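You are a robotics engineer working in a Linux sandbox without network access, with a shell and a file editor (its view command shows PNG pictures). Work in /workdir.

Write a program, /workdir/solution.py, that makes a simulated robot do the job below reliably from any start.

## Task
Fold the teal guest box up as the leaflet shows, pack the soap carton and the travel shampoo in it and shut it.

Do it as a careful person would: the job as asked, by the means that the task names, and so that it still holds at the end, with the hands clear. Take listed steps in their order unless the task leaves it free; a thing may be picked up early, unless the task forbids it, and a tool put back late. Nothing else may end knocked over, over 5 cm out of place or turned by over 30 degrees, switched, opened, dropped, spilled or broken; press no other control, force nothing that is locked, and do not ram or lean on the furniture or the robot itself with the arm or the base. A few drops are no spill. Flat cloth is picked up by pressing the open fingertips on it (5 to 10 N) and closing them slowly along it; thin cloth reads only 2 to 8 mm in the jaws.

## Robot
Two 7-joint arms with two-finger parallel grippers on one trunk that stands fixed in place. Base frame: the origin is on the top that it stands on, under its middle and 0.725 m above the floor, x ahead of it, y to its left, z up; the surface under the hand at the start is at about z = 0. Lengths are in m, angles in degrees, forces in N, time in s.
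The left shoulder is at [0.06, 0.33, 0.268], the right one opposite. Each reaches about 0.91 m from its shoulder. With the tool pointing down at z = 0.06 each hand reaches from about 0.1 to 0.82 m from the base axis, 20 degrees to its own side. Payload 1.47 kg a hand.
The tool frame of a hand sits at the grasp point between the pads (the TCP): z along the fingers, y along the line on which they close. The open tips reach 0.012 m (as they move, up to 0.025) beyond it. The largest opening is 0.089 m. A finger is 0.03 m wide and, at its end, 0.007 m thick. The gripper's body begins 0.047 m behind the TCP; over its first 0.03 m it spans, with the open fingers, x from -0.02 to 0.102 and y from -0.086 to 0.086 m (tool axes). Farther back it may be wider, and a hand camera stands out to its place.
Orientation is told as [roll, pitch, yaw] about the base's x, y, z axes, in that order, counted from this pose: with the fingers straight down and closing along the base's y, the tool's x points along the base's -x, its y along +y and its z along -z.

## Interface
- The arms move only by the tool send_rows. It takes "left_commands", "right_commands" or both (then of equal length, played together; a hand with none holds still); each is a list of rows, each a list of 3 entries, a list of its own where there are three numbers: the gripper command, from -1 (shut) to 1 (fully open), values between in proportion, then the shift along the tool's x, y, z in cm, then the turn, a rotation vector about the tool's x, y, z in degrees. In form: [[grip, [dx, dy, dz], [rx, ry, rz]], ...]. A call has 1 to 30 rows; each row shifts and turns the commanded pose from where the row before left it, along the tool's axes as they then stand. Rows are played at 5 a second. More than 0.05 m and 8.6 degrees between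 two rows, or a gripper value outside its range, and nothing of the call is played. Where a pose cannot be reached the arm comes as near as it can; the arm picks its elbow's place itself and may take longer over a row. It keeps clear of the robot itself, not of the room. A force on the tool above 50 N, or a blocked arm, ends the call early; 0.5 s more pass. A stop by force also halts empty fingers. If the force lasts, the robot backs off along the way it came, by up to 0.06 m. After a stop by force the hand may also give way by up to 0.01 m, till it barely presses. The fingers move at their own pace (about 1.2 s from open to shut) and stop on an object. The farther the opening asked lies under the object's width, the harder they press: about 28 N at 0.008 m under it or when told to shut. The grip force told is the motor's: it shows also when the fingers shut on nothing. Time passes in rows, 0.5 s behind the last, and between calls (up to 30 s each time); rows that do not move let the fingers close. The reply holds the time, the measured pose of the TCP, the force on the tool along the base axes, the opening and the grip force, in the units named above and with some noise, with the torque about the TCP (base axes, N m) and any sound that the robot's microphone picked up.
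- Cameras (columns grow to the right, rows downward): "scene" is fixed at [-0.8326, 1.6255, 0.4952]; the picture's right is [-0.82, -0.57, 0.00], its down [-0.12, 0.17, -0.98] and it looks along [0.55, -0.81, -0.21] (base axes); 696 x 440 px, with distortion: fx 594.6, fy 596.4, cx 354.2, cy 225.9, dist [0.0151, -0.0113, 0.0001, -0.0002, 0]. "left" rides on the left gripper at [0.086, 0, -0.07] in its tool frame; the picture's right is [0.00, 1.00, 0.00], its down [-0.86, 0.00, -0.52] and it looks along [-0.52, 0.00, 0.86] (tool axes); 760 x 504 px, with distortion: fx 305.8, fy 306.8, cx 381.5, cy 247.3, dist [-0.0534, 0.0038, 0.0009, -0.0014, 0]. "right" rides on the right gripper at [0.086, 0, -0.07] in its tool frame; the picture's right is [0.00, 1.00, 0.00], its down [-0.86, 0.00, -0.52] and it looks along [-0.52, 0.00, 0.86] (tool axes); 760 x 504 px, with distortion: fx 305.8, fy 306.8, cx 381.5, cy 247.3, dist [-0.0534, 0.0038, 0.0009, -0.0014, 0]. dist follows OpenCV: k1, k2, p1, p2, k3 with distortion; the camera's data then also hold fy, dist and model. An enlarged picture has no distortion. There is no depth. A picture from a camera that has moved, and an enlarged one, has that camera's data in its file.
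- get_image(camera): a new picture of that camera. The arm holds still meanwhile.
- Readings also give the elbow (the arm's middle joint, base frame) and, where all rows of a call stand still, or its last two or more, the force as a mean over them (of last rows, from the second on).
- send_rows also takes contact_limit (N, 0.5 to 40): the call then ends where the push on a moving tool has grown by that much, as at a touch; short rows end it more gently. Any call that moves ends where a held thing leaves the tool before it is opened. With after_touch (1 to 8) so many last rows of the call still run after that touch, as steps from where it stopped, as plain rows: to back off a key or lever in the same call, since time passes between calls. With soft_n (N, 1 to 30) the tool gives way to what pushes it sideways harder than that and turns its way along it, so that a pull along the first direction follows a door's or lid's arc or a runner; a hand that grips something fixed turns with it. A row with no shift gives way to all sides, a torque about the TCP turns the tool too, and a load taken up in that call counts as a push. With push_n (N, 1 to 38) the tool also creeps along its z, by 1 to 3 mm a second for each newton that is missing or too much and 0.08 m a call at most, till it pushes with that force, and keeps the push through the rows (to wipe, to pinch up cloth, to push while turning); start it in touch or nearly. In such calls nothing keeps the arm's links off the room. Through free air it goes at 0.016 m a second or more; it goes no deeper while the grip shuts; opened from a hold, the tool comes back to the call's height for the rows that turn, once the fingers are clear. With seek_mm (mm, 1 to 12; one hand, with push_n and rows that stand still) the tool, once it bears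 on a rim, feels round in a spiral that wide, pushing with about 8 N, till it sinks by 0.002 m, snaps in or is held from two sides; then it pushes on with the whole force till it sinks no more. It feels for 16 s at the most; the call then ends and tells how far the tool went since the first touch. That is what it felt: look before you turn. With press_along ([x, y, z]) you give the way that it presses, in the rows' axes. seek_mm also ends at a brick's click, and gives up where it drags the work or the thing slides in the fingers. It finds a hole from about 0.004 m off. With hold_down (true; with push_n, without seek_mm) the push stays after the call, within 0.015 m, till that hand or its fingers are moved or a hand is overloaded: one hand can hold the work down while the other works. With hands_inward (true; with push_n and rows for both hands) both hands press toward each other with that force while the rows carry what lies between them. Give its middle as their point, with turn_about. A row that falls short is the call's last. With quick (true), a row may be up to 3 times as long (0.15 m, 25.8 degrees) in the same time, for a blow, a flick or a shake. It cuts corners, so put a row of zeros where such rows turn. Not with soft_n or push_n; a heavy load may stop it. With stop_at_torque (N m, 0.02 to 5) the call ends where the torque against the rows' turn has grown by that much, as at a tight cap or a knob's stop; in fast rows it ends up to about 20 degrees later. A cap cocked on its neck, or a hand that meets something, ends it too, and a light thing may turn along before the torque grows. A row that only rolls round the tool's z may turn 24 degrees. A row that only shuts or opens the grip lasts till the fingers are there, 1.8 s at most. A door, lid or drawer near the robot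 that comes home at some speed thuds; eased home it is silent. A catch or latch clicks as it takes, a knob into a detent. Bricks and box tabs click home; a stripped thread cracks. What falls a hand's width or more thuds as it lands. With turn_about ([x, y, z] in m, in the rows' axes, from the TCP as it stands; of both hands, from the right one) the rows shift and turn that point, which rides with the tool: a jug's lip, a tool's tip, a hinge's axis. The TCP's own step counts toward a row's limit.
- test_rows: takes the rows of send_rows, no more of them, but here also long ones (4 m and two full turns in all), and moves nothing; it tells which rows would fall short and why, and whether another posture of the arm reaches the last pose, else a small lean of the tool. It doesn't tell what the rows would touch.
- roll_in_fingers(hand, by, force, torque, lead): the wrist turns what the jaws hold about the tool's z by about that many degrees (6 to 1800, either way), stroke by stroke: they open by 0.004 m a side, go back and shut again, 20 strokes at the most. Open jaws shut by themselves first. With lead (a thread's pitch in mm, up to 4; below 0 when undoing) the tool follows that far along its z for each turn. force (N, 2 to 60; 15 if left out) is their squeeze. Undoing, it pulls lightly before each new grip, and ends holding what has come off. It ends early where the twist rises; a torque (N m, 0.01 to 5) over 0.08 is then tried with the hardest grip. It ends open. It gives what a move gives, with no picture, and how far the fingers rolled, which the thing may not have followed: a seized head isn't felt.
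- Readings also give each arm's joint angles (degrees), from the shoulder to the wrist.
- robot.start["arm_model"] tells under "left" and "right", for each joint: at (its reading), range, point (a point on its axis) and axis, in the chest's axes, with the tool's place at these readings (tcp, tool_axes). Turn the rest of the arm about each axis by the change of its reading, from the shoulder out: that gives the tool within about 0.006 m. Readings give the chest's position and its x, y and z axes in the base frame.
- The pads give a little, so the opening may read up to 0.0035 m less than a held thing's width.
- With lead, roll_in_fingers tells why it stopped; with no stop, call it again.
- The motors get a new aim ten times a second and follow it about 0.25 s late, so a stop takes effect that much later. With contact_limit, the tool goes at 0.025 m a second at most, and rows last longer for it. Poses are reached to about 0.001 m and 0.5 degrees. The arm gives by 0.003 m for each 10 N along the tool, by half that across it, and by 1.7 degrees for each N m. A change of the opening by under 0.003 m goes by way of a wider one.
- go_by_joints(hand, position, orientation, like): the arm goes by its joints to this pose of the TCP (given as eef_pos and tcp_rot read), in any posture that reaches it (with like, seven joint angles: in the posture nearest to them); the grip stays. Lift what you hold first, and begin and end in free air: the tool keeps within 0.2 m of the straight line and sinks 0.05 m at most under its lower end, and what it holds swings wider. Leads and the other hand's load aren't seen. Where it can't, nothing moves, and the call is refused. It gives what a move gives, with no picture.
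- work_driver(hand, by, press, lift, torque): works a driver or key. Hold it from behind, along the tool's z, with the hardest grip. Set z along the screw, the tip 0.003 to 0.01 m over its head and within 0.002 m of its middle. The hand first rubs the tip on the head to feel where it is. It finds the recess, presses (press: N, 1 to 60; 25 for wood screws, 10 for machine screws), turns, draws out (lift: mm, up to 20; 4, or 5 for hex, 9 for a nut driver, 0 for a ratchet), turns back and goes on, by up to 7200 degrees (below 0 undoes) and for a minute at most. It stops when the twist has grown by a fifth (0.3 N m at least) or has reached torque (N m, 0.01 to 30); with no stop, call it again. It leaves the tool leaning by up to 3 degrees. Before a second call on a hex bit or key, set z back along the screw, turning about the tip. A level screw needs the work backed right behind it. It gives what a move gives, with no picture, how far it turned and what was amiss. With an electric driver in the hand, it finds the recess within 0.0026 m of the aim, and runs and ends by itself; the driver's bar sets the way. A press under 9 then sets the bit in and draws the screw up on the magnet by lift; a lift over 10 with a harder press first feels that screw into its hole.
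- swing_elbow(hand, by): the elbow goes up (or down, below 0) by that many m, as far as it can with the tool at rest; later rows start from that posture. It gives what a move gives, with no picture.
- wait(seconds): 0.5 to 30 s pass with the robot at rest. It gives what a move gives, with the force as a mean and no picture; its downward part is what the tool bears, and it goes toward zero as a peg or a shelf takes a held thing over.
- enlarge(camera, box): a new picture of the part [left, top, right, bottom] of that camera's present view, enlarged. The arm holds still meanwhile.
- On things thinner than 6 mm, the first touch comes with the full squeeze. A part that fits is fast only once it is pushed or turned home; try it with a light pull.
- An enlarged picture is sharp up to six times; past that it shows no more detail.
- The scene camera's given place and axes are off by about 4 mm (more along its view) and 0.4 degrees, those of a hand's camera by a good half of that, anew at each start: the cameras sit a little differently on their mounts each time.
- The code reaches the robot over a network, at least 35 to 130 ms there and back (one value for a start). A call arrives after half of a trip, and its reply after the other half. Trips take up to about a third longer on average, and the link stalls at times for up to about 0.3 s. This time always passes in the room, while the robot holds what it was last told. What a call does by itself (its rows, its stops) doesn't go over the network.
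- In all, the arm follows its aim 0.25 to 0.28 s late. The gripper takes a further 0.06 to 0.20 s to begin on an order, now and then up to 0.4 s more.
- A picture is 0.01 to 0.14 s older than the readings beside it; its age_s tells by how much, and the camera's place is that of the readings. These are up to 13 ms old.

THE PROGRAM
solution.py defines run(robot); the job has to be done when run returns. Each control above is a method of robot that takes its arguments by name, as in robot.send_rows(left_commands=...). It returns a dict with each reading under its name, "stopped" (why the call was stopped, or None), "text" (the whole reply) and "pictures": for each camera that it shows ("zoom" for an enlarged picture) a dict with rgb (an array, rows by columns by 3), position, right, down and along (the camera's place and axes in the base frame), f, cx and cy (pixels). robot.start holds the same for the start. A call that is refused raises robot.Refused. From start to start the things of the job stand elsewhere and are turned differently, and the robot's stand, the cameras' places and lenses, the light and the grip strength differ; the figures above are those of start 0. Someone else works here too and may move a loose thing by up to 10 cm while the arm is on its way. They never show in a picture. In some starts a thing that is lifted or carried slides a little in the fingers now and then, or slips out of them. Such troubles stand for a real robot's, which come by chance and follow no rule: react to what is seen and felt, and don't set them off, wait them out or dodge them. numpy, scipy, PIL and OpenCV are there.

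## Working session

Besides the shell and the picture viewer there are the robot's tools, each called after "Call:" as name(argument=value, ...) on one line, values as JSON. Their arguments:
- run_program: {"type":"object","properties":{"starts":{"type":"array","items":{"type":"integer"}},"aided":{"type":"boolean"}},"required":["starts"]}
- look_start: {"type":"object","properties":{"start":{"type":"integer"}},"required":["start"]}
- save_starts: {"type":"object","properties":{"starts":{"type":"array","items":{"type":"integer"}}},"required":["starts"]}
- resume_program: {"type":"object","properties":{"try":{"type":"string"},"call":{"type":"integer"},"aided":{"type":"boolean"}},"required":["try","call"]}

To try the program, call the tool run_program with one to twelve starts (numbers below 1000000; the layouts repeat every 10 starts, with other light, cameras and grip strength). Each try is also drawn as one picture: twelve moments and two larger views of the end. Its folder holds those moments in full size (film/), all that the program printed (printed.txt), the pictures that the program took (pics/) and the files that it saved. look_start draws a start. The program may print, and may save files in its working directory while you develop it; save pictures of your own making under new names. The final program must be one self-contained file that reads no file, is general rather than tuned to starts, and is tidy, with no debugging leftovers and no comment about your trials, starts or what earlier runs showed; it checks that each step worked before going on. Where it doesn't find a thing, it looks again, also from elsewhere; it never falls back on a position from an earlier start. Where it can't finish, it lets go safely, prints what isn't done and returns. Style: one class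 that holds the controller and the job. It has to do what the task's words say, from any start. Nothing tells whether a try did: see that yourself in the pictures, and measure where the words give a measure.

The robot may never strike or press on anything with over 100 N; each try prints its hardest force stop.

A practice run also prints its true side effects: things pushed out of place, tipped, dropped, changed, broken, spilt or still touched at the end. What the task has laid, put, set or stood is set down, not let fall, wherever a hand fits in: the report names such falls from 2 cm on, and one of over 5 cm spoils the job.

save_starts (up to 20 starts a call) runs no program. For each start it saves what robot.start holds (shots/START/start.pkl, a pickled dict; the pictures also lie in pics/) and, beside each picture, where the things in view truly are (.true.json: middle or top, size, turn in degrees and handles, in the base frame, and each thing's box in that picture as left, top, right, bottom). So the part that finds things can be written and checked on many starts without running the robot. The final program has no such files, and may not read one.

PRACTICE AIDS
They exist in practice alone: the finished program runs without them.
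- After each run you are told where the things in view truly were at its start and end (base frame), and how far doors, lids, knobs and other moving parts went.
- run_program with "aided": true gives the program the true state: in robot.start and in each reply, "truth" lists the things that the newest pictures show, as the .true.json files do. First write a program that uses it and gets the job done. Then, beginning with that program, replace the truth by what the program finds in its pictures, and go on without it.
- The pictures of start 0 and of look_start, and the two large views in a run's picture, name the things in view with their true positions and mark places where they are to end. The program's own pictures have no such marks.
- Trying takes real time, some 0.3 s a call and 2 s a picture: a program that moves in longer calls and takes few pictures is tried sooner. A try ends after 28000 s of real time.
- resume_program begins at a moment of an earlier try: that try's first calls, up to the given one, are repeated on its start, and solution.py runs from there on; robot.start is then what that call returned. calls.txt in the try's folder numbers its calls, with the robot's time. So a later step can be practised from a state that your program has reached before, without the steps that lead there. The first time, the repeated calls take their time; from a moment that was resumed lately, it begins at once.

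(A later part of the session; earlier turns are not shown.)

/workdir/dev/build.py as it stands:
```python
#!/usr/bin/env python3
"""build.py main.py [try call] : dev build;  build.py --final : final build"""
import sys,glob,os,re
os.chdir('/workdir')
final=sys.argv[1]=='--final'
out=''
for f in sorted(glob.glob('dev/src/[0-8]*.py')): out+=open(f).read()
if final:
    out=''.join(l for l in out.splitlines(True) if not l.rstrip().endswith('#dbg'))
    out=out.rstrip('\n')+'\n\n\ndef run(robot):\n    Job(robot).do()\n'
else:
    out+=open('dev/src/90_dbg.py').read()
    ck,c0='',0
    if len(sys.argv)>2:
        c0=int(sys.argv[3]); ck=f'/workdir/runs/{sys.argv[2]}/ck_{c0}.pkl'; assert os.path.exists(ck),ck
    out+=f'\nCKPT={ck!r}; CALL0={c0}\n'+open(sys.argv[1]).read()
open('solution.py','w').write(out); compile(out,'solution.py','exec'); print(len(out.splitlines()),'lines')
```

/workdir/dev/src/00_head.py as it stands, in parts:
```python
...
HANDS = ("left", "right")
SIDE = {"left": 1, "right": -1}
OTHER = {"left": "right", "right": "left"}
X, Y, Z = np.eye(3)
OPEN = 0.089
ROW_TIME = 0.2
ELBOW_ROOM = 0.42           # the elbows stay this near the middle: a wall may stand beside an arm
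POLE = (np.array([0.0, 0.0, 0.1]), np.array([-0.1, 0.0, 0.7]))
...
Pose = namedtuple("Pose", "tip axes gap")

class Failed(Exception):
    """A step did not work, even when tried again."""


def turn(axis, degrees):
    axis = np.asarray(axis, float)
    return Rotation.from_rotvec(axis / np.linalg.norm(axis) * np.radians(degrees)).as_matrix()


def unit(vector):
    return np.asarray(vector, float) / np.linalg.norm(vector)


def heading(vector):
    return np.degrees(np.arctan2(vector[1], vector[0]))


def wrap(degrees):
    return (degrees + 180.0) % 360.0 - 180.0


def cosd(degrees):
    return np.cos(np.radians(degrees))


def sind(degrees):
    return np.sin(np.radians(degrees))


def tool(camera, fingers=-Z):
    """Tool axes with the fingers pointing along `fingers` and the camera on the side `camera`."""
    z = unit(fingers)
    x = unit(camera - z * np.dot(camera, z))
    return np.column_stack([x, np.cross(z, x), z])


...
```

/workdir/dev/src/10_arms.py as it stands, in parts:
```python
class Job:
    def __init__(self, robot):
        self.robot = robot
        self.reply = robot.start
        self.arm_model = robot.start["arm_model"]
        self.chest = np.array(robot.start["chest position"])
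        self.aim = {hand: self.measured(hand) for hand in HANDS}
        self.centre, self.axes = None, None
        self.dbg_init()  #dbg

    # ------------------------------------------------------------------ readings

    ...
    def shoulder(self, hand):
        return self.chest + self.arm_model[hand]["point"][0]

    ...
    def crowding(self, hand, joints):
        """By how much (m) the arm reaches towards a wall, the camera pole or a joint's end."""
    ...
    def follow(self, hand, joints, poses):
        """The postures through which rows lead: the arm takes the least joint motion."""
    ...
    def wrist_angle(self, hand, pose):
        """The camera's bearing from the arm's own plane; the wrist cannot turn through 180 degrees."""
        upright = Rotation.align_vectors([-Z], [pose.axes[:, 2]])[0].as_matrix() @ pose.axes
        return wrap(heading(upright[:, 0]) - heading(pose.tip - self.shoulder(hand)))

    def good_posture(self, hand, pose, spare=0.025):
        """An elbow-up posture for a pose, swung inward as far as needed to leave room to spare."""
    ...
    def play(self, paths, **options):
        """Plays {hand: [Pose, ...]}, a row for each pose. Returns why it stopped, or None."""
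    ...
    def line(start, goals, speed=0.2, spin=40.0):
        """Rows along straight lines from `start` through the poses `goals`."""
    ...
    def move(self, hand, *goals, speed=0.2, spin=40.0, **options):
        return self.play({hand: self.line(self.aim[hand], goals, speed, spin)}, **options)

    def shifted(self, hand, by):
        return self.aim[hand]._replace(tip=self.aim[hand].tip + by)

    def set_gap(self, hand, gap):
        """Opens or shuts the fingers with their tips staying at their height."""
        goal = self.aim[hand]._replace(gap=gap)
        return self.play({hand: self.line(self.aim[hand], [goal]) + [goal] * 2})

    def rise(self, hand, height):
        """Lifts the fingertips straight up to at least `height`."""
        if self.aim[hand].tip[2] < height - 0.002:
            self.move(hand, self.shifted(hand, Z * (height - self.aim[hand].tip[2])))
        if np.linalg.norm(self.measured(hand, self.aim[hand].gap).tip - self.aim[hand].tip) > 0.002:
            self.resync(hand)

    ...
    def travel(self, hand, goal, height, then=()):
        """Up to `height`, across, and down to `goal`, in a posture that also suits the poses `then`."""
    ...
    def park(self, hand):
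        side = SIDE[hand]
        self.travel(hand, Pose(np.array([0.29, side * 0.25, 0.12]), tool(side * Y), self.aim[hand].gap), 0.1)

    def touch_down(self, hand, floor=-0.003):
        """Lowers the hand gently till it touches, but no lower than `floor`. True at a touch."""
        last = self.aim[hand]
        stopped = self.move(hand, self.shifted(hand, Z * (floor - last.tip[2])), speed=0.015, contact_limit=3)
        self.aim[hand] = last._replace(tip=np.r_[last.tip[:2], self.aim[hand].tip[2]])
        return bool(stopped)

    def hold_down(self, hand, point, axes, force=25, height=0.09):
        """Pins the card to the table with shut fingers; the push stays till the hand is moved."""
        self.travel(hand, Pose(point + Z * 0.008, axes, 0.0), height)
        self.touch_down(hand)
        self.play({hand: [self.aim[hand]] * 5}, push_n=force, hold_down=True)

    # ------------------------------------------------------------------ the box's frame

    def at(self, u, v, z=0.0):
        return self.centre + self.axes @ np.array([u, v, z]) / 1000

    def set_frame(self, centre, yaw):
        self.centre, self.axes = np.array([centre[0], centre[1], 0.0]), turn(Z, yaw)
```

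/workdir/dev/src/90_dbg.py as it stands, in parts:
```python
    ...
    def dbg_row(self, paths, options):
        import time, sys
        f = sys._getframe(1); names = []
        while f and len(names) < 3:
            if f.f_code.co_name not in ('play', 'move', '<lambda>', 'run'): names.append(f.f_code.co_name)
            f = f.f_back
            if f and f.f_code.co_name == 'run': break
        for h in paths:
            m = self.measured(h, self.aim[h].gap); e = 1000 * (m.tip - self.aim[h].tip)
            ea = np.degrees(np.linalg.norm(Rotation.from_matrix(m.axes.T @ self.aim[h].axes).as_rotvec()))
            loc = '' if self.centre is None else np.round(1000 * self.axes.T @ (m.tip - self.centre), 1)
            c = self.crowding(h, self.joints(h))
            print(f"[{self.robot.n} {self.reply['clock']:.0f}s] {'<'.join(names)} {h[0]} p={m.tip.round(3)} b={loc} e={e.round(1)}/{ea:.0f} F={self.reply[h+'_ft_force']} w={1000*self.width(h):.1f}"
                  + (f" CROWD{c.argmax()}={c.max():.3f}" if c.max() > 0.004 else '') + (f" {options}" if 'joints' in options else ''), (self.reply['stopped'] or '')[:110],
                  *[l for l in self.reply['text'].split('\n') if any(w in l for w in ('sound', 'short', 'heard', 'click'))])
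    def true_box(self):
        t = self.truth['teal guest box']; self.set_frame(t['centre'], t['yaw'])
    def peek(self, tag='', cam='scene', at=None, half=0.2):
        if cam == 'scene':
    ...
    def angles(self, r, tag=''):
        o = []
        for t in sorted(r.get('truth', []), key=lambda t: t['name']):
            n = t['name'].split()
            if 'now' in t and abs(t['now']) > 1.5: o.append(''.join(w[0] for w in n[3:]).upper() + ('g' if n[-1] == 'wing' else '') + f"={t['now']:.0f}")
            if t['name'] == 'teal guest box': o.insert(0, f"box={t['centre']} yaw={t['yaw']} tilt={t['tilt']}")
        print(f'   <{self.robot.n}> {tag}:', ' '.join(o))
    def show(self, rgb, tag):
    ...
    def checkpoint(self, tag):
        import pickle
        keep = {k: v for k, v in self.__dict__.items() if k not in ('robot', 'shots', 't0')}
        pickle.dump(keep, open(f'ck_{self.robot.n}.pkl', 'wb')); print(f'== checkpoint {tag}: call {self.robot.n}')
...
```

```bash
cd /workdir
python3 - <<'E'
import re
p='dev/src/00_head.py'; s=open(p).read()
s=s.replace('''class Failed(Exception):''','''# A panel of the flat blank: what it hangs on, a point of that crease, the way out from it, its outline.
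Panel = namedtuple("Panel", "parent crease out outline")
CARD = 1.9
HALF_U, HALF_V, WALL, EAR = 90.6, 58.3, 58.3, 54.5


def draw_blank():
    def both_sides(half):
        return half + [(-u, v) for u, v in half[::-1]]

    notch = [(10.5 * np.cos(a), -117 + 10.5 * np.sin(a)) for a in (1.3, 0.8, 0.4, 0.0)]
    corner = [(58 + 20 * np.cos(a), 264 + 20 * np.sin(a)) for a in np.linspace(0, np.pi / 2, 5)]
    blank = {
        "floor": Panel(None, (0, 0), (0, 1), both_sides([(90.6, -58.3), (90.6, 58.3)])),
        "front": Panel("floor", (0, -58.3), (0, -1), both_sides(notch + [(88.5, -117), (88.5, -58.3)])),
        "back": Panel("floor", (0, 58.3), (0, 1), both_sides([(88.5, 58.3), (88.5, 116.3)])),
        "lid": Panel("back", (0, 116.3), (0, 1), both_sides([(82.5, 116.3), (82.5, 231)])),
        "tuck": Panel("lid", (0, 231), (0, 1), both_sides([(78, 231)] + corner)),
    }
    ear = [(88.5, 60.5), (138, 61), (143, 65), (143, 98.5), (118, 112.5), (88.5, 114.5)]
    wing = [(82.5, 119.5), (92, 121), (101, 126), (110, 134), (122, 151), (132, 168), (132, 209), (82.5, 227)]
    for side in (1, -1):
        for name, parent, crease, outline in (
                ("front ear", "front", (88.5, -82), [(u, -v) for u, v in ear]),
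                ("back ear", "back", (88.5, 82), ear),
                ("outer", "floor", (90.6, 0), [(90.6, -59.5), (148.9, -59.5), (148.9, 59.5), (90.6, 59.5)]),
                ("rim", ("outer", side), (148.9, 0), [(148.9, -59.5), (153.6, -56), (153.6, 56), (148.9, 59.5)]),
                ("inner", ("rim", side), (153.6, 0), [(153.6, -56), (210.5, -53), (210.5, 53), (153.6, 56)]),
                ("wing", "lid", (82.5, 185), wing)):
            blank[name, side] = Panel(parent, (side * crease[0], crease[1]), (side, 0),
                                      [(side * u, v) for u, v in outline][::side])
    return {name: Panel(p.parent, np.r_[p.crease, CARD / 2], np.r_[p.out, 0.0],
                        np.c_[p.outline, np.full(len(p.outline), CARD / 2)]) for name, p in blank.items()}


BLANK = draw_blank()


class Failed(Exception):''')
open(p,'w').write(s)
p='dev/src/10_arms.py'; s=open(p).read()
s=s.replace('''        self.centre, self.axes = None, None
''','''        self.centre, self.axes = None, None
        self.folds = dict.fromkeys(BLANK, 0.0)
        self.items = {}
''')
i=s.index("    # ------------------------------------------------------------------ the box's frame")
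s=s[:i]+'''    def ease(self, hand, points):
        """How far (m) points lie inside the part of the table where an upright hand works easily."""
        points = np.asarray(points)[..., :2]
        own, other = (np.linalg.norm(points - self.shoulder(h)[:2], axis=-1) for h in (hand, OTHER[hand]))
        return np.minimum.reduce([own - 0.23, other - 0.22, np.linalg.norm(points, axis=-1) - 0.14,
                                  points[..., 0] - 0.11, 0.35 - points[..., 0]])

    def make_room(self, hand, *points):
        """Parks the other hand if it is near the way of this one to the points."""
        side, other = SIDE[hand], self.aim[OTHER[hand]].tip
        if other[0] > 0.1 and min(side * (point[1] - other[1]) for point in points) < 0.17:
            self.park(OTHER[hand])

'''
open(p,'w').write(s)
E
cat > dev/src/20_card.py <<'E'
    # ------------------------------------------------------------------ the box's shape

    def at(self, u, v, z=0.0):
        return self.centre + self.axes @ np.array([u, v, z]) / 1000

    def set_frame(self, centre, yaw):
        self.centre, self.axes = np.array([centre[0], centre[1], 0.0]), turn(Z, yaw)

    def placements(self, folds):
        """For each panel, the turn and the shift that take it from the flat blank to its folded place."""
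        placed = {None: (np.eye(3), np.zeros(3))}
        for name, panel in BLANK.items():
            frame, origin = placed[panel.parent]
            step = turn(np.cross(panel.out, Z), folds[name])
            placed[name] = frame @ step, origin + frame @ (panel.crease - step @ panel.crease)
        return placed

    def corners(self):
        """All corners of all panels, in metres from the box's middle along its own axes."""
        placed = self.placements(self.folds)
        return np.vstack([panel.outline @ placed[name][0].T + placed[name][1] for name, panel in BLANK.items()]) / 1000

    def lies_flat(self, name):
        return name is None or (self.folds[name] < 5 and self.lies_flat(BLANK[name].parent))

    def on_flat_card(self, points):
        """Whether each point lies well inside the big panels that are flat on the table."""
        u, v, _ = (1000 * (points - self.centre) @ self.axes).T
        nearest = -90 if self.lies_flat("front") else -35
        inside = (abs(u) < 65) & (v > nearest) & (v < 255)
        for side in (1, -1):
            if self.lies_flat(("inner", side)):
                inside |= (side * u > 0) & (side * u < 185) & (abs(v) < 35)
        return inside

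    def flat_spots(self):
        spots = np.array([self.at(u, v, CARD) for u in range(-180, 181, 20) for v in range(-85, 251, 15)])
        return spots[self.on_flat_card(spots)]

E
cat > dev/src/40_flat.py <<'E'
    # ------------------------------------------------------------------ working on the flat blank

    def drag(self, shift):
        """One stroke with fingertips pressed on the blank, which follows them only part of the way."""
        spots, plans = self.flat_spots(), []
        for share in (1.0, 0.7, 0.4):
            stroke = share * unit(shift) * min(np.linalg.norm(shift) / DRAG_FOLLOWS, 0.17)
            stays_on = self.on_flat_card(spots + stroke * (1 - DRAG_FOLLOWS))
            for hand in HANDS:
                ease = np.minimum(self.ease(hand, spots), self.ease(hand, spots + stroke))
                merit = np.minimum(ease, 0.01) + 0.02 * share - 0.03 * np.linalg.norm(spots - self.at(0, 50), axis=1) + stays_on
                plans.append((merit.max(), hand, spots[merit.argmax()], stroke))
        _, hand, spot, stroke = max(plans, key=lambda plan: plan[0])
        self.make_room(hand, spot, spot + stroke)
        start = Pose(spot + Z * 0.008, tool(SIDE[hand] * Y + X), 0.0)
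        self.travel(hand, start, 0.08, then=[start._replace(tip=start.tip + stroke)])
        self.touch_down(hand)
        pressed = self.aim[hand]
        self.play({hand: [pressed] * 3 + self.line(pressed, [self.shifted(hand, stroke)], speed=0.03)}, push_n=12)
        self.rise(hand, 0.08)

    def crease(self, name):
        """A point under the crease of a flap that lies on the table, the way out, and the flap's length."""
        panel = BLANK[name]
        across = 40 if name == "front" else 0
        return (self.at(panel.crease[0] + across, panel.crease[1]), self.axes @ panel.out,
                np.max((panel.outline - panel.crease) @ panel.out) / 1000)

    def levering_spots(self, name):
        """The hand that levers a flap up, where it starts, and where the other holds the blank."""
        crease, out, length = self.crease(name)
        hand = "left" if out[1] > 0.3 or (out[1] > -0.3 and self.axes[1, 0] > 0) else "right"
        return hand, crease + out * (length + FINGER / 2 + 0.006), crease - out * (0.075 if name == "front" else 0.15)

    def lever_up(self, name):
        """Shut fingers press against the cut edge of a flat flap and carry it up by friction."""
        crease, out, length = self.crease(name)
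        hand, start, held = self.levering_spots(name)
        holder, axes = OTHER[hand], tool(out)
        self.make_room(hand, start)
        self.travel(hand, Pose(start + Z * 0.08, axes, 0.0), 0.08, then=[Pose(start, axes, 0.0), Pose(crease, axes, 0.0)])
        self.hold_down(holder, held, tool(SIDE[holder] * Y))
        self.move(hand, Pose(start + Z * 0.006, axes, 0.0))
        self.touch_down(hand)
        if self.move(hand, self.shifted(hand, -out * 0.014), speed=0.01, contact_limit=5):
            pivot = self.aim[hand].tip - out * length
            self.play({hand: [Pose(pivot + (length - PRELOAD) * (out * cosd(angle) + Z * sind(angle)), axes, 0.0)
                              for angle in np.r_[0, 0, 0:20:1.5, 20:53:2.5]]})
            self.peek('levered', at=crease, half=0.13)  #dbg
        self.move(hand, self.shifted(hand, out * 0.008 + Z * 0.004), Pose(start + Z * 0.05, axes, 0.0))

    def push_over(self, name, angle):
        """Pushes a flap that is already a little up over to `angle`."""
        crease, out, length = self.crease(name)
        hand, start, _ = self.levering_spots(name)
        if name[0] == "inner":
            crease, length = crease - out * 0.0024, length + 0.0024
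        path = [Pose(start + Z * 0.003, tool(out), 0.0)]
        for step in np.linspace(20, angle, 20):
            if step < 90:
                reach, height = length * cosd(step), length * sind(step) - np.interp(step, [20, 90], [0.015, 0.022])
            else:
                reach, height = (length - 0.022) * cosd(step), (length - 0.022) * sind(step)
            reach, height = reach + CARD / 2000 * sind(step), height + CARD / 2000 * (1 - cosd(step))
            path.append(Pose(crease + out * (reach + FINGER / 2) + Z * height, tool(out), 0.0))
        self.hold_clear_of(OTHER[hand], np.array([pose.tip for pose in path]))
        self.move(hand, *path, speed=0.06)
        self.peek('pushed', at=crease, half=0.13)  #dbg
        self.move(hand, *path[-2:9:-1], speed=0.06)
        self.move(hand, self.shifted(hand, out * 0.03))
        self.rise(hand, 0.08)

    def hold_clear_of(self, holder, points):
        """Keeps the blank pinned at a spot that leaves the other hand room at the points."""
        def room(spots):
            return np.linalg.norm((spots[:, None] - points)[..., :2], axis=2).min(axis=1)

        if room(self.aim[holder].tip[None])[0] < 0.128:
            spots = self.flat_spots()
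            aside = SIDE[holder] * (spots[:, 1] - points[-1, 1])
            merit = np.minimum(room(spots) - 0.135, self.ease(holder, spots)).clip(max=0.015) + 0.2 * aside.clip(max=0.13)
            self.hold_down(holder, spots[merit.argmax()], tool(SIDE[holder] * Y), force=12, height=0.08)

    def pinch(self, hand, pose, gap=0.045):
        """Comes down along the fingers over a standing flap and shuts on it."""
        above = Pose(pose.tip - pose.axes[:, 2] * 0.06, pose.axes, gap)
        self.travel(hand, above, above.tip[2])
        self.move(hand, pose._replace(gap=gap), speed=0.1)
        self.set_gap(hand, 0.0)

    def let_go(self, hand, gap=0.035):
        self.set_gap(hand, gap)
        self.move(hand, self.shifted(hand, -self.aim[hand].axes[:, 2] * 0.06), speed=0.12)

    def carried_poses(self, grasp, centre, yaw):
        """The hand's poses that slide the blank to a new place, keeping it behind the table's front."""
        corners, swing = self.corners(), wrap(yaw - heading(self.axes[:, 0]))
        tip, axes = self.axes.T @ (grasp.tip - self.centre), self.axes.T @ grasp.axes
        options = []
        for by in (swing, swing - 360 * np.sign(swing)):
            end = centre + turn(Z, yaw) @ tip
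            poses = []
            for share in np.linspace(0, 1, 3 + int(abs(by) / 10))[1:]:
                frame = turn(Z, yaw - by * (1 - share))
                middle = (1 - share) * self.at(0, 70) + share * (centre + turn(Z, yaw) @ Y * 0.07)
                place = middle + frame @ (tip - Y * 0.07)
                place[0] -= max(0.0, place[0] + ((corners - tip) @ frame.T)[:, 0].max() - FRONT_LIMIT) * (share < 1)
                poses.append(Pose(place + Z * 0.001, frame @ axes, 0.0))
            options.append(poses[:-1] + [poses[-1]._replace(tip=end + Z * 0.001)])
        return options

    def carry(self, grasps, centre, yaw):
        """Takes a standing flap by the best of the grasps (hand, pose) and slides the blank by it."""
        plans = []
        for hand, grasp in grasps:
            posture = self.good_posture(hand, grasp)
            for poses in self.carried_poses(grasp, centre, yaw):
                postures = self.follow(hand, posture, self.line(grasp, poses))
                merit = min(self.ease(hand, [pose.tip for pose in [grasp] + poses]).min(),
                            -max(self.crowding(hand, joints).max() for joints in postures))
                plans.append((min(merit, 0.01) - 0.0003 * len(poses), hand, grasp, poses))
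        merit, hand, grasp, poses = max(plans, key=lambda plan: plan[0])
        print('carry', hand, round(merit, 3), [round(p[0], 3) for p in plans])  #dbg
        self.make_room(hand, grasp.tip, *[pose.tip for pose in poses])
        self.travel(hand, Pose(grasp.tip + Z * 0.06, grasp.axes, 0.045), 0.08, then=[grasp] + poses)
        self.pinch(hand, grasp)
        self.move(hand, *poses, speed=0.08, spin=25)
        self.move(hand, self.shifted(hand, -Z * 0.001))
        self.set_frame(centre, yaw)
        return hand

    def front_grasp(self, side):
        return Pose(self.at(side * 60, -HALF_V, 22), tool(side * self.axes[:, 0]), 0.0)

    def sweep_front_ear(self, side):
        """One hand holds the front wall while the other creases its ear right round against it."""
        hand, poses = HANDS[side < 0], []
        for angle in np.linspace(-12, FRONT_EAR_CREASE, 16):
            along, normal = np.array([cosd(angle), sind(angle)]), np.array([sind(angle), -cosd(angle)])
            stand_off = CARD / 2 + max(15 * abs(normal[0]) + 4 * abs(normal[1]), 6 * abs(normal[0]) + 12.5 * abs(normal[1]))
            u, v = np.array([88.5, -HALF_V]) + 27 * along + stand_off * normal
            poses.append(Pose(self.at(side * u, v, 20), tool(side * self.axes[:, 0]), 0.0))
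        self.travel(hand, poses[0], 0.08, then=poses)
        self.move(hand, *poses[1:], speed=0.06)
        self.peek('swept', at=self.at(side * 80, -50, 30), half=0.13)  #dbg
        self.move(hand, *poses[-2:6:-1], speed=0.06)
        self.move(hand, self.shifted(hand, side * self.axes[:, 0] * 0.015))
        self.rise(hand, 0.08)

E
cat > dev/src/50_walls.py <<'E'
    # ------------------------------------------------------------------ setting up the walls

    def ear_grasp(self, side, wall, lean):
        """A pinch on a back ear with the back wall at the angle `wall` and the hand leaning forward."""
        along, up = 27, 24
        tip = self.at(side * 88.5, HALF_V + along * cosd(wall) - up * sind(wall), CARD / 2 + along * sind(wall) + up * cosd(wall))
        return Pose(tip, turn(self.axes[:, 0], lean) @ tool(-self.axes[:, 1]), 0.0)

    def raise_back(self, side):
        """Swings the back wall up by its ears, hand over hand. The hand opposite `side` keeps hold."""
        first, second = HANDS[side < 0], HANDS[side > 0]
        self.pinch(first, self.ear_grasp(side, 0, -15), gap=0.035)
        self.move(first, *[self.ear_grasp(side, wall, wall - 15) for wall in range(5, 46, 5)], spin=20)
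        self.peek('back45')  #dbg
        self.pinch(second, self.ear_grasp(-side, 45, -25), gap=0.035)
        self.let_go(first)
        self.move(second, *[self.ear_grasp(-side, wall, wall - 70) for wall in range(50, 91, 5)], spin=20)

    def straddle(self, side, outer, lean, gap):
        """A pose over a side wall, given the outer fingertip's place (u, z) and the lean outward."""
        half = 500 * gap
        tip = self.at(side * (outer[0] - half * cosd(lean)), 0, outer[1] + half * sind(lean))
        return Pose(tip, turn(self.axes[:, 1], side * lean) @ tool(-self.axes[:, 1]), gap)

    def roll_side(self, side):
        """One finger raises the outer wall; the other presses the inner wall down till its tabs lock."""
        hand, poses = HANDS[side < 0], []
        for angle in np.linspace(12, 90, 14):
            lean = np.interp(angle, [12, 60], [15, 28])
            slope = min(angle, 90 - lean) if angle > 90 - lean else 90 - lean
            back = angle if angle > 90 - lean else slope
            u = HALF_U + WALL * cosd(angle) - 11 * cosd(back) + 1.0
            z = CARD / 2 + WALL * sind(angle) - 11 * sind(back)
            poses.append(self.straddle(side, (u, max(z, 3)), lean, OPEN))
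        entry = [self.straddle(side, (172, z), 15, OPEN) for z in (85, 30)] + [self.straddle(side, (160, 3), 15, OPEN)]
        outside = HALF_U + CARD / 2 + 0.5
        closing = [self.straddle(side, (outside, z), lean, gap) for z, lean, gap in
                   ((47, 28, 0.048), (45, 14, 0.045), (41, 0, 0.039), (28, 0, 0.026), (22, 0, 0.014))]
        shut = self.straddle(side, (HALF_U - 2.4, 22), 0, 0.0)
        self.travel(hand, entry[0], 0.1, then=entry[1:] + poses + closing)
        self.move(hand, *entry[1:], speed=0.08)
        self.peek('entry', at=self.at(side * 90, 0, 30), half=0.13)  #dbg
        self.move(hand, *poses, speed=0.04)
        self.peek('outer up', at=self.at(side * 90, 0, 30), half=0.13)  #dbg
        self.move(hand, *closing[:3], speed=0.04, spin=20)
        self.peek('pressed', at=self.at(side * 90, 0, 30), half=0.13)  #dbg
        self.move(hand, *closing[3:], shut, shut, shut, shut, speed=0.03)
        self.peek('shut', at=self.at(side * 90, 0, 30), half=0.13)  #dbg
        self.let_go(hand, 0.03)

E
cat > dev/src/60_items.py <<'E'
    # ------------------------------------------------------------------ soap and shampoo

    def item_grasps(self, name):
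        """Grasps across an item's width as (hand, pose), the easiest first."""
        centre, yaw = self.items[name]
        along, plans = turn(Z, yaw) @ X, []
        for hand in HANDS:
            if SIDE[hand] * centre[1] < -0.3:
                continue
            for camera in (along, -along):
                for lean in (0, 15, -15, 30, -30):
                    axes = turn(np.cross(Z, along), lean) @ tool(camera)
                    pose = Pose(np.r_[centre[:2], 0.005 + FINGER / 2 * abs(sind(lean))], axes, ITEMS[name][1] + 0.03)
                    wrist = pose.tip - axes[:, 2] * 0.3
                    own, other = (np.linalg.norm((wrist - self.shoulder(h))[:2]) for h in (hand, OTHER[hand]))
                    camera_at = pose.tip + axes @ [0.1, 0, -0.1]
                    bodies = [np.linalg.norm((camera_at - self.shoulder(h))[:2]) - 0.13 for h in HANDS]
                    merit = min(own - 0.22, other - 0.22, *bodies, np.linalg.norm(camera_at[:2]) - 0.1,
                                np.linalg.norm(wrist[:2] + 0.04 * X[:2]) - 0.14, 0.002 * (160 - abs(self.wrist_angle(hand, pose))), 0.02)
                    plans.append((merit - 0.0004 * abs(lean) - 0.03 * own, hand, pose))
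        plans.sort(key=lambda plan: -plan[0])
        print('grasps', [(round(p[0], 3), p[1]) for p in plans[:3]])  #dbg
        return [plan[1:] for plan in plans]

    def pick(self, name):
        hand, grasp = self.item_grasps(name)[0]
        self.make_room(hand, grasp.tip)
        self.travel(hand, grasp._replace(tip=grasp.tip + Z * 0.05), 0.1, then=[grasp])
        self.move(hand, grasp, speed=0.08)
        self.set_gap(hand, ITEMS[name][1] - 0.01)
        self.rise(hand, 0.1)
        return hand, grasp

    def set_down(self, name, hand, grasp, place, along):
        """Puts the held item down at `place` with its length along `along`."""
        poses = []
        for direction in (along, -along):
            axes = turn(Z, heading(direction) - heading(grasp.axes[:, 0])) @ grasp.axes
            poses.append(Pose(place + Z * grasp.tip[2], axes, self.aim[hand].gap))
        pose = min(poses, key=lambda pose: abs(self.wrist_angle(hand, pose)))
        self.make_room(hand, place)
        self.travel(hand, pose._replace(tip=pose.tip + Z * 0.008), 0.1)
        self.touch_down(hand, floor=pose.tip[2] - 0.004)
        self.set_gap(hand, ITEMS[name][1] + 0.012)
        self.rise(hand, 0.1)
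        self.items[name] = place, heading(along)

    def put_aside(self, name):
        hand, grasp = self.pick(name)
        self.set_down(name, hand, grasp, np.array([0.27, SIDE[hand] * 0.345, 0.0]), Y)

E
python3 - <<'E'
p='dev/src/00_head.py'; s=open(p).read()
s=s.replace('''ROW_TIME = 0.2
''','''FINGER = 0.03               # a finger's width
ROW_TIME = 0.2
FRONT_LIMIT = 0.37          # the blank stays behind this x: the leaflet or the table's edge is there
DRAG_FOLLOWS = 0.6          # the share of a dragging stroke that the blank follows
PRELOAD = 0.0025
FRONT_EAR_CREASE = 168
ITEMS = {"soap": (0.082, 0.052, 0.024), "shampoo": (0.103, 0.042, 0.022)}
''')
open(p,'w').write(s)
p='dev/src/90_dbg.py'; s=open(p).read()
s=s.replace("""            print(f"[{self.robot.n}""","""            self.log(f"[{self.robot.n}""")
s=s.replace("""    def true_box(self):
        t = self.truth['teal guest box']; self.set_frame(t['centre'], t['yaw'])
""","""    def log(self, *a):
        t = ' '.join(str(x) for x in a)
        with open('log.txt', 'a') as f: f.write(t + '\\n')
        if t.startswith('   <') or 'blocked' in t or 'short' in t or 'sound' in t or '50 N' in t: print(t[:230])
    def true_box(self):
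        t = self.truth['teal guest box']; self.set_frame(t['centre'], t['yaw'])
        for k, n in (('soap', 'soap carton'), ('shampoo', 'travel shampoo')):
            if n in self.truth: self.items[k] = np.array(self.truth[n]['centre']), self.truth[n]['yaw']
        names = {'front wall': 'front', 'back wall': 'back', 'lid': 'lid', 'tuck flap': 'tuck'}
        for w, s in (('left', -1), ('right', 1)):
            for a, b in (('front ear',) * 2, ('back ear',) * 2, ('outer wall', 'outer'), ('wall top', 'rim'), ('inner wall', 'inner'), ('lid wing', 'wing')): names[w + ' ' + a] = (b, s)
        for n, k in names.items():
            if n in self.truth: self.folds[k] = self.truth[n]['now']
    def tlook(self, tag=''):
        self.peek(tag); self.true_box()
""")
s=s.replace("print(f'   <{self.robot.n}> {tag}:', ' '.join(o))","self.log(f'   <{self.robot.n}> {tag}:', ' '.join(o))")
open(p,'w').write(s)
E
cat > dev/e.py <<'E'
import os, traceback
def run(robot):
    j=Job(robot); j.true_box()
    try:
        j.put_aside('soap')
        j.tlook('aside')
        for k in range(4):
            err=np.array([0.19,0.02,0])-j.centre
            if np.linalg.norm(err)<0.04: break
            j.drag(err); j.tlook('drag')
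        j.checkpoint('dragged')
        j.lever_up('front'); j.tlook('lifted')
        j.push_over('front',138); j.tlook('front')
        for h in HANDS: j.rise(h,0.08)
        j.checkpoint('front')
    except Exception: traceback.print_exc(file=__import__('sys').stdout)
E
python3 dev/build.py dev/e.py
```

```text
729 lines
```

Call:
run_program(starts=[1], aided=true)

```text
start 1: the program ran to its end; ended at 52 s after 29 calls; force stops 1, the hardest at 50 N; side effects: none; picture: runs/017_start1/film.png
truly, at the start (base frame, m): teal guest box middle [0.199, 0.208, 0.001], turned 73.0 degrees; soap carton middle [0.16, -0.071, 0.012], turned 161.0 degrees; teal guest box inside top [0.195, 0.209, 0.002], turned 73.0 degrees; travel shampoo middle [0.102, 0.669, 0.011], turned 112.0 degrees; teal guest box front wall middle [0.282, 0.182, 0.001], turned to 0.0 degrees (shut 90.0, open 0.0); teal guest box left front ear middle [0.246, 0.074, 0.001], turned to -0.0 degrees (shut 90.0, open 0.0); teal guest box right front ear middle [0.315, 0.292, 0.001], turned to -0.0 degrees (shut 90.0, open 0.0); teal guest box left outer wall middle [0.163, 0.094, 0.001], turned to -0.0 degrees (shut 90.0, open 0.0); teal guest box left wall top middle [0.153, 0.064, 0.001], turned to 0.0 degrees (shut 90.0, open 0.0); teal guest box left inner wall middle [0.144, 0.034, 0.001], turned to 0.0 degrees (shut 90.0, open 0.0); teal guest box right outer wall middle [0.234, 0.323, 0.001], turned to -0.0 degrees (shut 90.0, open 0.0); teal guest box right wall top middle [0.244, 0.353, 0.001], turned to 0.0 degrees (shut 90.0, open 0.0)
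truly, at the end (base frame, m): teal guest box middle [0.202, 0.057, 0.001], turned 68.0 degrees; soap carton middle [0.27, -0.346, 0.012], turned 90.0 degrees; teal guest box inside top [0.198, 0.059, 0.002], turned 68.0 degrees; travel shampoo middle [0.102, 0.669, 0.011], turned 112.0 degrees; teal guest box back wall middle [0.121, 0.091, 0.001], turned to 0.0 degrees (shut 90.0, open 0.0); teal guest box front wall middle [0.283, 0.024, 0.001], turned to 0.1 degrees (shut 90.0, open 0.0); teal guest box left outer wall middle [0.156, -0.054, 0.001], turned to 0.0 degrees (shut 90.0, open 0.0); teal guest box left back ear middle [0.079, -0.016, 0.001], turned to 0.2 degrees (shut 90.0, open 0.0); teal guest box right outer wall middle [0.248, 0.168, 0.001], turned to 0.0 degrees (shut 90.0, open 0.0); teal guest box right back ear middle [0.166, 0.196, 0.001], turned to 0.0 degrees (shut 90.0, open 0.0); teal guest box lid middle [0.041, 0.124, 0.001], turned to -0.0 degrees (shut 90.0, open 0.0); teal guest box left wall top middle [0.144, -0.083, 0.001], turned to 0.7 degrees (shut 90.0, open 0.0); teal guest box right wall top middle [0.26, 0.197, 0.001], turned to 0.1 degrees (shut 90.0, open 0.0); teal guest box left front ear middle [0.238, -0.081, 0.001], turned to 0.2 degrees (shut 90.0, open 0.0); teal guest box right front ear middle [0.325, 0.13, 0.001], turned to -0.0 degrees (shut 90.0, open 0.0); teal guest box left lid wing middle [0.0, 0.028, 0.001], turned to 0.2 degrees (shut 90.0, open 0.0)
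truly, parts that move: teal guest box front wall turns from 90 (shut) to 0 (open) degrees: 0 at the start, 0 to 0.1 on the way, 0.1 at the end; teal guest box left front ear turns from 90 (shut) to 0 (open) degrees: -0 at the start, -0 to 0.2 on the way, 0.2 at the end; teal guest box right front ear turns from 90 (shut) to 0 (open) degrees: -0 at the start, -0 to -0 on the way, -0 at the end; teal guest box left outer wall turns from 90 (shut) to 0 (open) degrees: -0 at the start, -0 to -0 on the way, 0 at the end; teal guest box left wall top turns from 90 (shut) to 0 (open) degrees: 0 at the start, 0 to 0.8 on the way, 0.7 at the end; teal guest box left inner wall turns from 90 (shut) to 0 (open) degrees: 0 at the start, 0 to 0 on the way, -0 at the end; teal guest box right outer wall turns from 90 (shut) to 0 (open) degrees: -0 at the start, -0 to -0 on the way, 0 at the end; teal guest box right wall top turns from 90 (shut) to 0 (open) degrees: 0 at the start, 0 to 0.1 on the way, 0.1 at the end
grasps [(np.float64(0.012), 'right'), (np.float64(0.008), 'left'), (np.float64(0.005), 'right')]
   <12> aside: box=[0.199, 0.208, 0.001] yaw=73.0 tilt=0
   <20> drag: box=[0.202, 0.059, 0.001] yaw=68.0 tilt=0
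[27 51s] drag l p=[0.169 0.07  0.002] b=[-2.5 34.3  1.8] e=[19.7 62.4  0. ]/0 F=[0.0, -0.1, -0.4] w=0.0 stopped in row 5 (left hand): the force on the tool passed its limit at 50 N (the readings are from after the 
   <29> drag: box=[0.202, 0.057, 0.001] yaw=68.0 tilt=0
Traceback (most recent call last):
  File "solution.py", line 724, in run
    j.checkpoint('dragged')
    ~~~~~~~~~~~~^^^^^^^^^^^
  File "solution.py", line 706, in checkpoint
    pickle.dump(keep, open(f'ck_{self.robot.n}.pkl', 'wb')); print(f'== checkpoint {tag}: call {self.robot.n}')
    ~~~~~~~~~~~^^^^^^^^^^^^^^^^^^^^^^^^^^^^^^^^^^^^^^^^^^^^
_pickle.PicklingError: Can't pickle <class '<run_path>.Pose'>: import of module '<run_path>' failed
```

```bash
cd /workdir; cut -c1-260 runs/017_start1/log.txt; sed -n '26,28p' runs/017_start1/calls.txt | cut -c1-600
```

```text
[1 1s] set_gap<travel<pick r p=[0.456 0.077 0.261] b=[ -49.9 -284.5  260.6] e=[0.1 0.4 0.3]/0 F=[0.1, 0.3, 0.4] w=82.0 
[2 6s] by_joints<travel<pick r p=[ 0.16  -0.071  0.1  ] b=[-278.5  -44.    99.9] e=[-0.4 -0.2 -0.1]/0 F=[-0.4, 0.5, -0.7] w=82.0 CROWD1=0.007 {'joints': array([  8., -55.,  62., 159.,  53.,  67.,  47.])} 
[3 7s] travel<pick<put_aside r p=[ 0.159 -0.071  0.054] b=[-278.2  -43.7   54.3] e=[-0.5  0.1 -0.7]/0 F=[0.2, -1.1, -0.4] w=82.0 
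[4 9s] pick<put_aside r p=[ 0.158 -0.072  0.004] b=[-279.2  -43.     4.1] e=[-1.5 -0.5 -0.9]/0 F=[-0.1, 0.0, -0.3] w=82.0 
[5 10s] set_gap<pick<put_aside r p=[ 0.159 -0.071  0.004] b=[-278.2  -43.3    4.4] e=[-0.9  0.3 -0.6]/0 F=[0.6, 0.7, 0.2] w=52.1 
[6 12s] rise<pick<put_aside r p=[ 0.159 -0.072  0.1  ] b=[-279.3  -43.7  100.3] e=[-0.9 -0.8  0.3]/0 F=[-0.3, -0.8, -1.0] w=52.1 CROWD1=0.044 
[7 14s] by_joints<travel<set_down r p=[ 0.27  -0.345  0.1  ] b=[-508.4 -229.4   99.9] e=[-0.3 -0.3 -0.1]/0 F=[-0.4, -0.2, -1.1] w=52.1 {'joints': array([-10., -51.,   7., 174.,   7.,  57.,  81.])} 
[8 15s] travel<set_down<put_aside r p=[ 0.268 -0.346  0.015] b=[-509.4 -228.    15.5] e=[-1.9 -0.8  2.5]/0 F=[-0.3, -0.5, -1.1] w=52.1 CROWD10=0.008 
[9 17s] touch_down<set_down<put_aside r p=[ 0.269 -0.345  0.004] b=[-508.6 -229.1    3.8] e=[-0.6 -0.4  2.8]/0 F=[-0.4, -0.7, 0.3] w=52.1 CROWD10=0.008 stopped in row 4 (right hand): the force on the tool changed by as much as was asked; the commanded pose now
[10 18s] set_gap<set_down<put_aside r p=[ 0.27  -0.346  0.004] b=[-508.7 -229.4    3.7] e=[-0.4 -0.6 -0. ]/0 F=[-0.6, 0.1, 0.5] w=64.4 CROWD10=0.008 
[11 19s] rise<set_down<put_aside r p=[ 0.27  -0.344  0.099] b=[-507.1 -229.2   99.2] e=[-0.1  1.  -0.8]/0 F=[-0.4, 0.6, 0.7] w=64.4 
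   <12> aside: box=[0.199, 0.208, 0.001] yaw=73.0 tilt=0
[13 23s] set_gap<travel<drag r p=[ 0.27  -0.344  0.101] b=[-507.2 -229.3  100.5] e=[-0.   0.9  0.5]/0 F=[-0.4, -0.6, -0.5] w=0.1 
[14 25s] by_joints<travel<drag r p=[0.185 0.129 0.08 ] b=[-80.   -9.8  79.9] e=[-0.2  0.  -0.1]/0 F=[-0.9, -0.5, -1.2] w=0.1 {'joints': array([ 75.,  11.,  -0., 125.,  -0.,  44., 120.])} 
[15 26s] travel<drag r p=[0.184 0.129 0.011] b=[-79.5  -8.7  10.7] e=[-1.1  0.9  0.8]/0 F=[0.0, 0.2, 0.3] w=0.1 
[16 28s] touch_down<drag r p=[0.185 0.129 0.002] b=[-79.9  -9.9   1.6] e=[-0.   0.1  4.6]/0 F=[-0.6, -0.4, -0.3] w=0.1 stopped in row 5 (right hand): the force on the tool changed by as much as was asked; the commanded pose now l
[17 35s] drag r p=[ 0.179 -0.022  0.002] b=[-226.2  -48.     1.6] e=[1.2 7.2 0. ]/1 F=[-1.6, 3.5, 10.8] w=0.1 
[18 36s] drag r p=[ 0.178 -0.041  0.001] b=[-244.4  -52.4    1.3] e=[ 0.6  0.2 -0.3]/0 F=[0.2, 2.9, 10.5] w=0.1 
[19 37s] rise<drag r p=[ 0.178 -0.046  0.076] b=[-248.6  -54.4   76.1] e=[ 0.7 -4.6 -3.9]/1 F=[-0.6, -0.1, 1.2] w=0.1 CROWD1=0.055 
   <20> drag: box=[0.202, 0.059, 0.001] yaw=68.0 tilt=0
[21 38s] rise<travel<park r p=[ 0.176 -0.045  0.098] b=[-106.4  -14.9   98.1] e=[-2.3  0.4 -1.9]/0 F=[-0.1, 0.1, 0.4] w=0.1 CROWD1=0.070 
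[22 40s] by_joints<travel<park r p=[ 0.29 -0.25  0.12] b=[-253.6 -197.6  119.6] e=[ 0.2 -0.2 -0.4]/0 F=[0.1, -0.4, 0.4] w=0.1 {'joints': array([ -7., -47.,  27., 166.,  23.,  60.,  90.])} 
[23 44s] set_gap<travel<drag l p=[0.069 0.73  0.329] b=[572.6 375.2 328.9] e=[0.2 0.1 0.1]/0 F=[0.0, 0.7, 0.0] w=0.0 
[24 46s] by_joints<travel<drag l p=[0.169 0.072 0.079] b=[-0.2 35.3 79.4] e=[-0.3 -0.1 -0.6]/0 F=[0.9, 1.0, -0.1] w=0.0 {'joints': array([  5., -54.,  65., 160.,  54.,  64.,  71.])} 
[25 48s] travel<drag l p=[0.169 0.072 0.011] b=[ 0.2 35.3 10.8] e=[-0.2  0.2  0.9]/0 F=[-0.1, 0.0, -0.4] w=0.0 
[26 50s] touch_down<drag l p=[0.17  0.073 0.002] b=[ 0.6 34.8  1.8] e=[0.4 0.5 4.8]/0 F=[0.5, 0.7, 1.6] w=0.0 stopped in row 5 (left hand): the force on the tool changed by as much as was asked; the commanded pose now li
[27 51s] drag l p=[0.169 0.07  0.002] b=[-2.5 34.3  1.8] e=[19.7 62.4  0. ]/0 F=[0.0, -0.1, -0.4] w=0.0 stopped in row 5 (left hand): the force on the tool passed its limit at 50 N (the readings are from after the 
[28 52s] rise<drag l p=[0.17  0.069 0.079] b=[-2.7 33.4 79.4] e=[ 0.8 -0.5 -0.6]/0 F=[0.5, -0.3, 0.4] w=0.0 CROWD1=0.023 
   <29> drag: box=[0.202, 0.057, 0.001] yaw=68.0 tilt=0
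26 49.5 s send_rows
27 51.1 s send_rows
28 52.1 s send_rows
```

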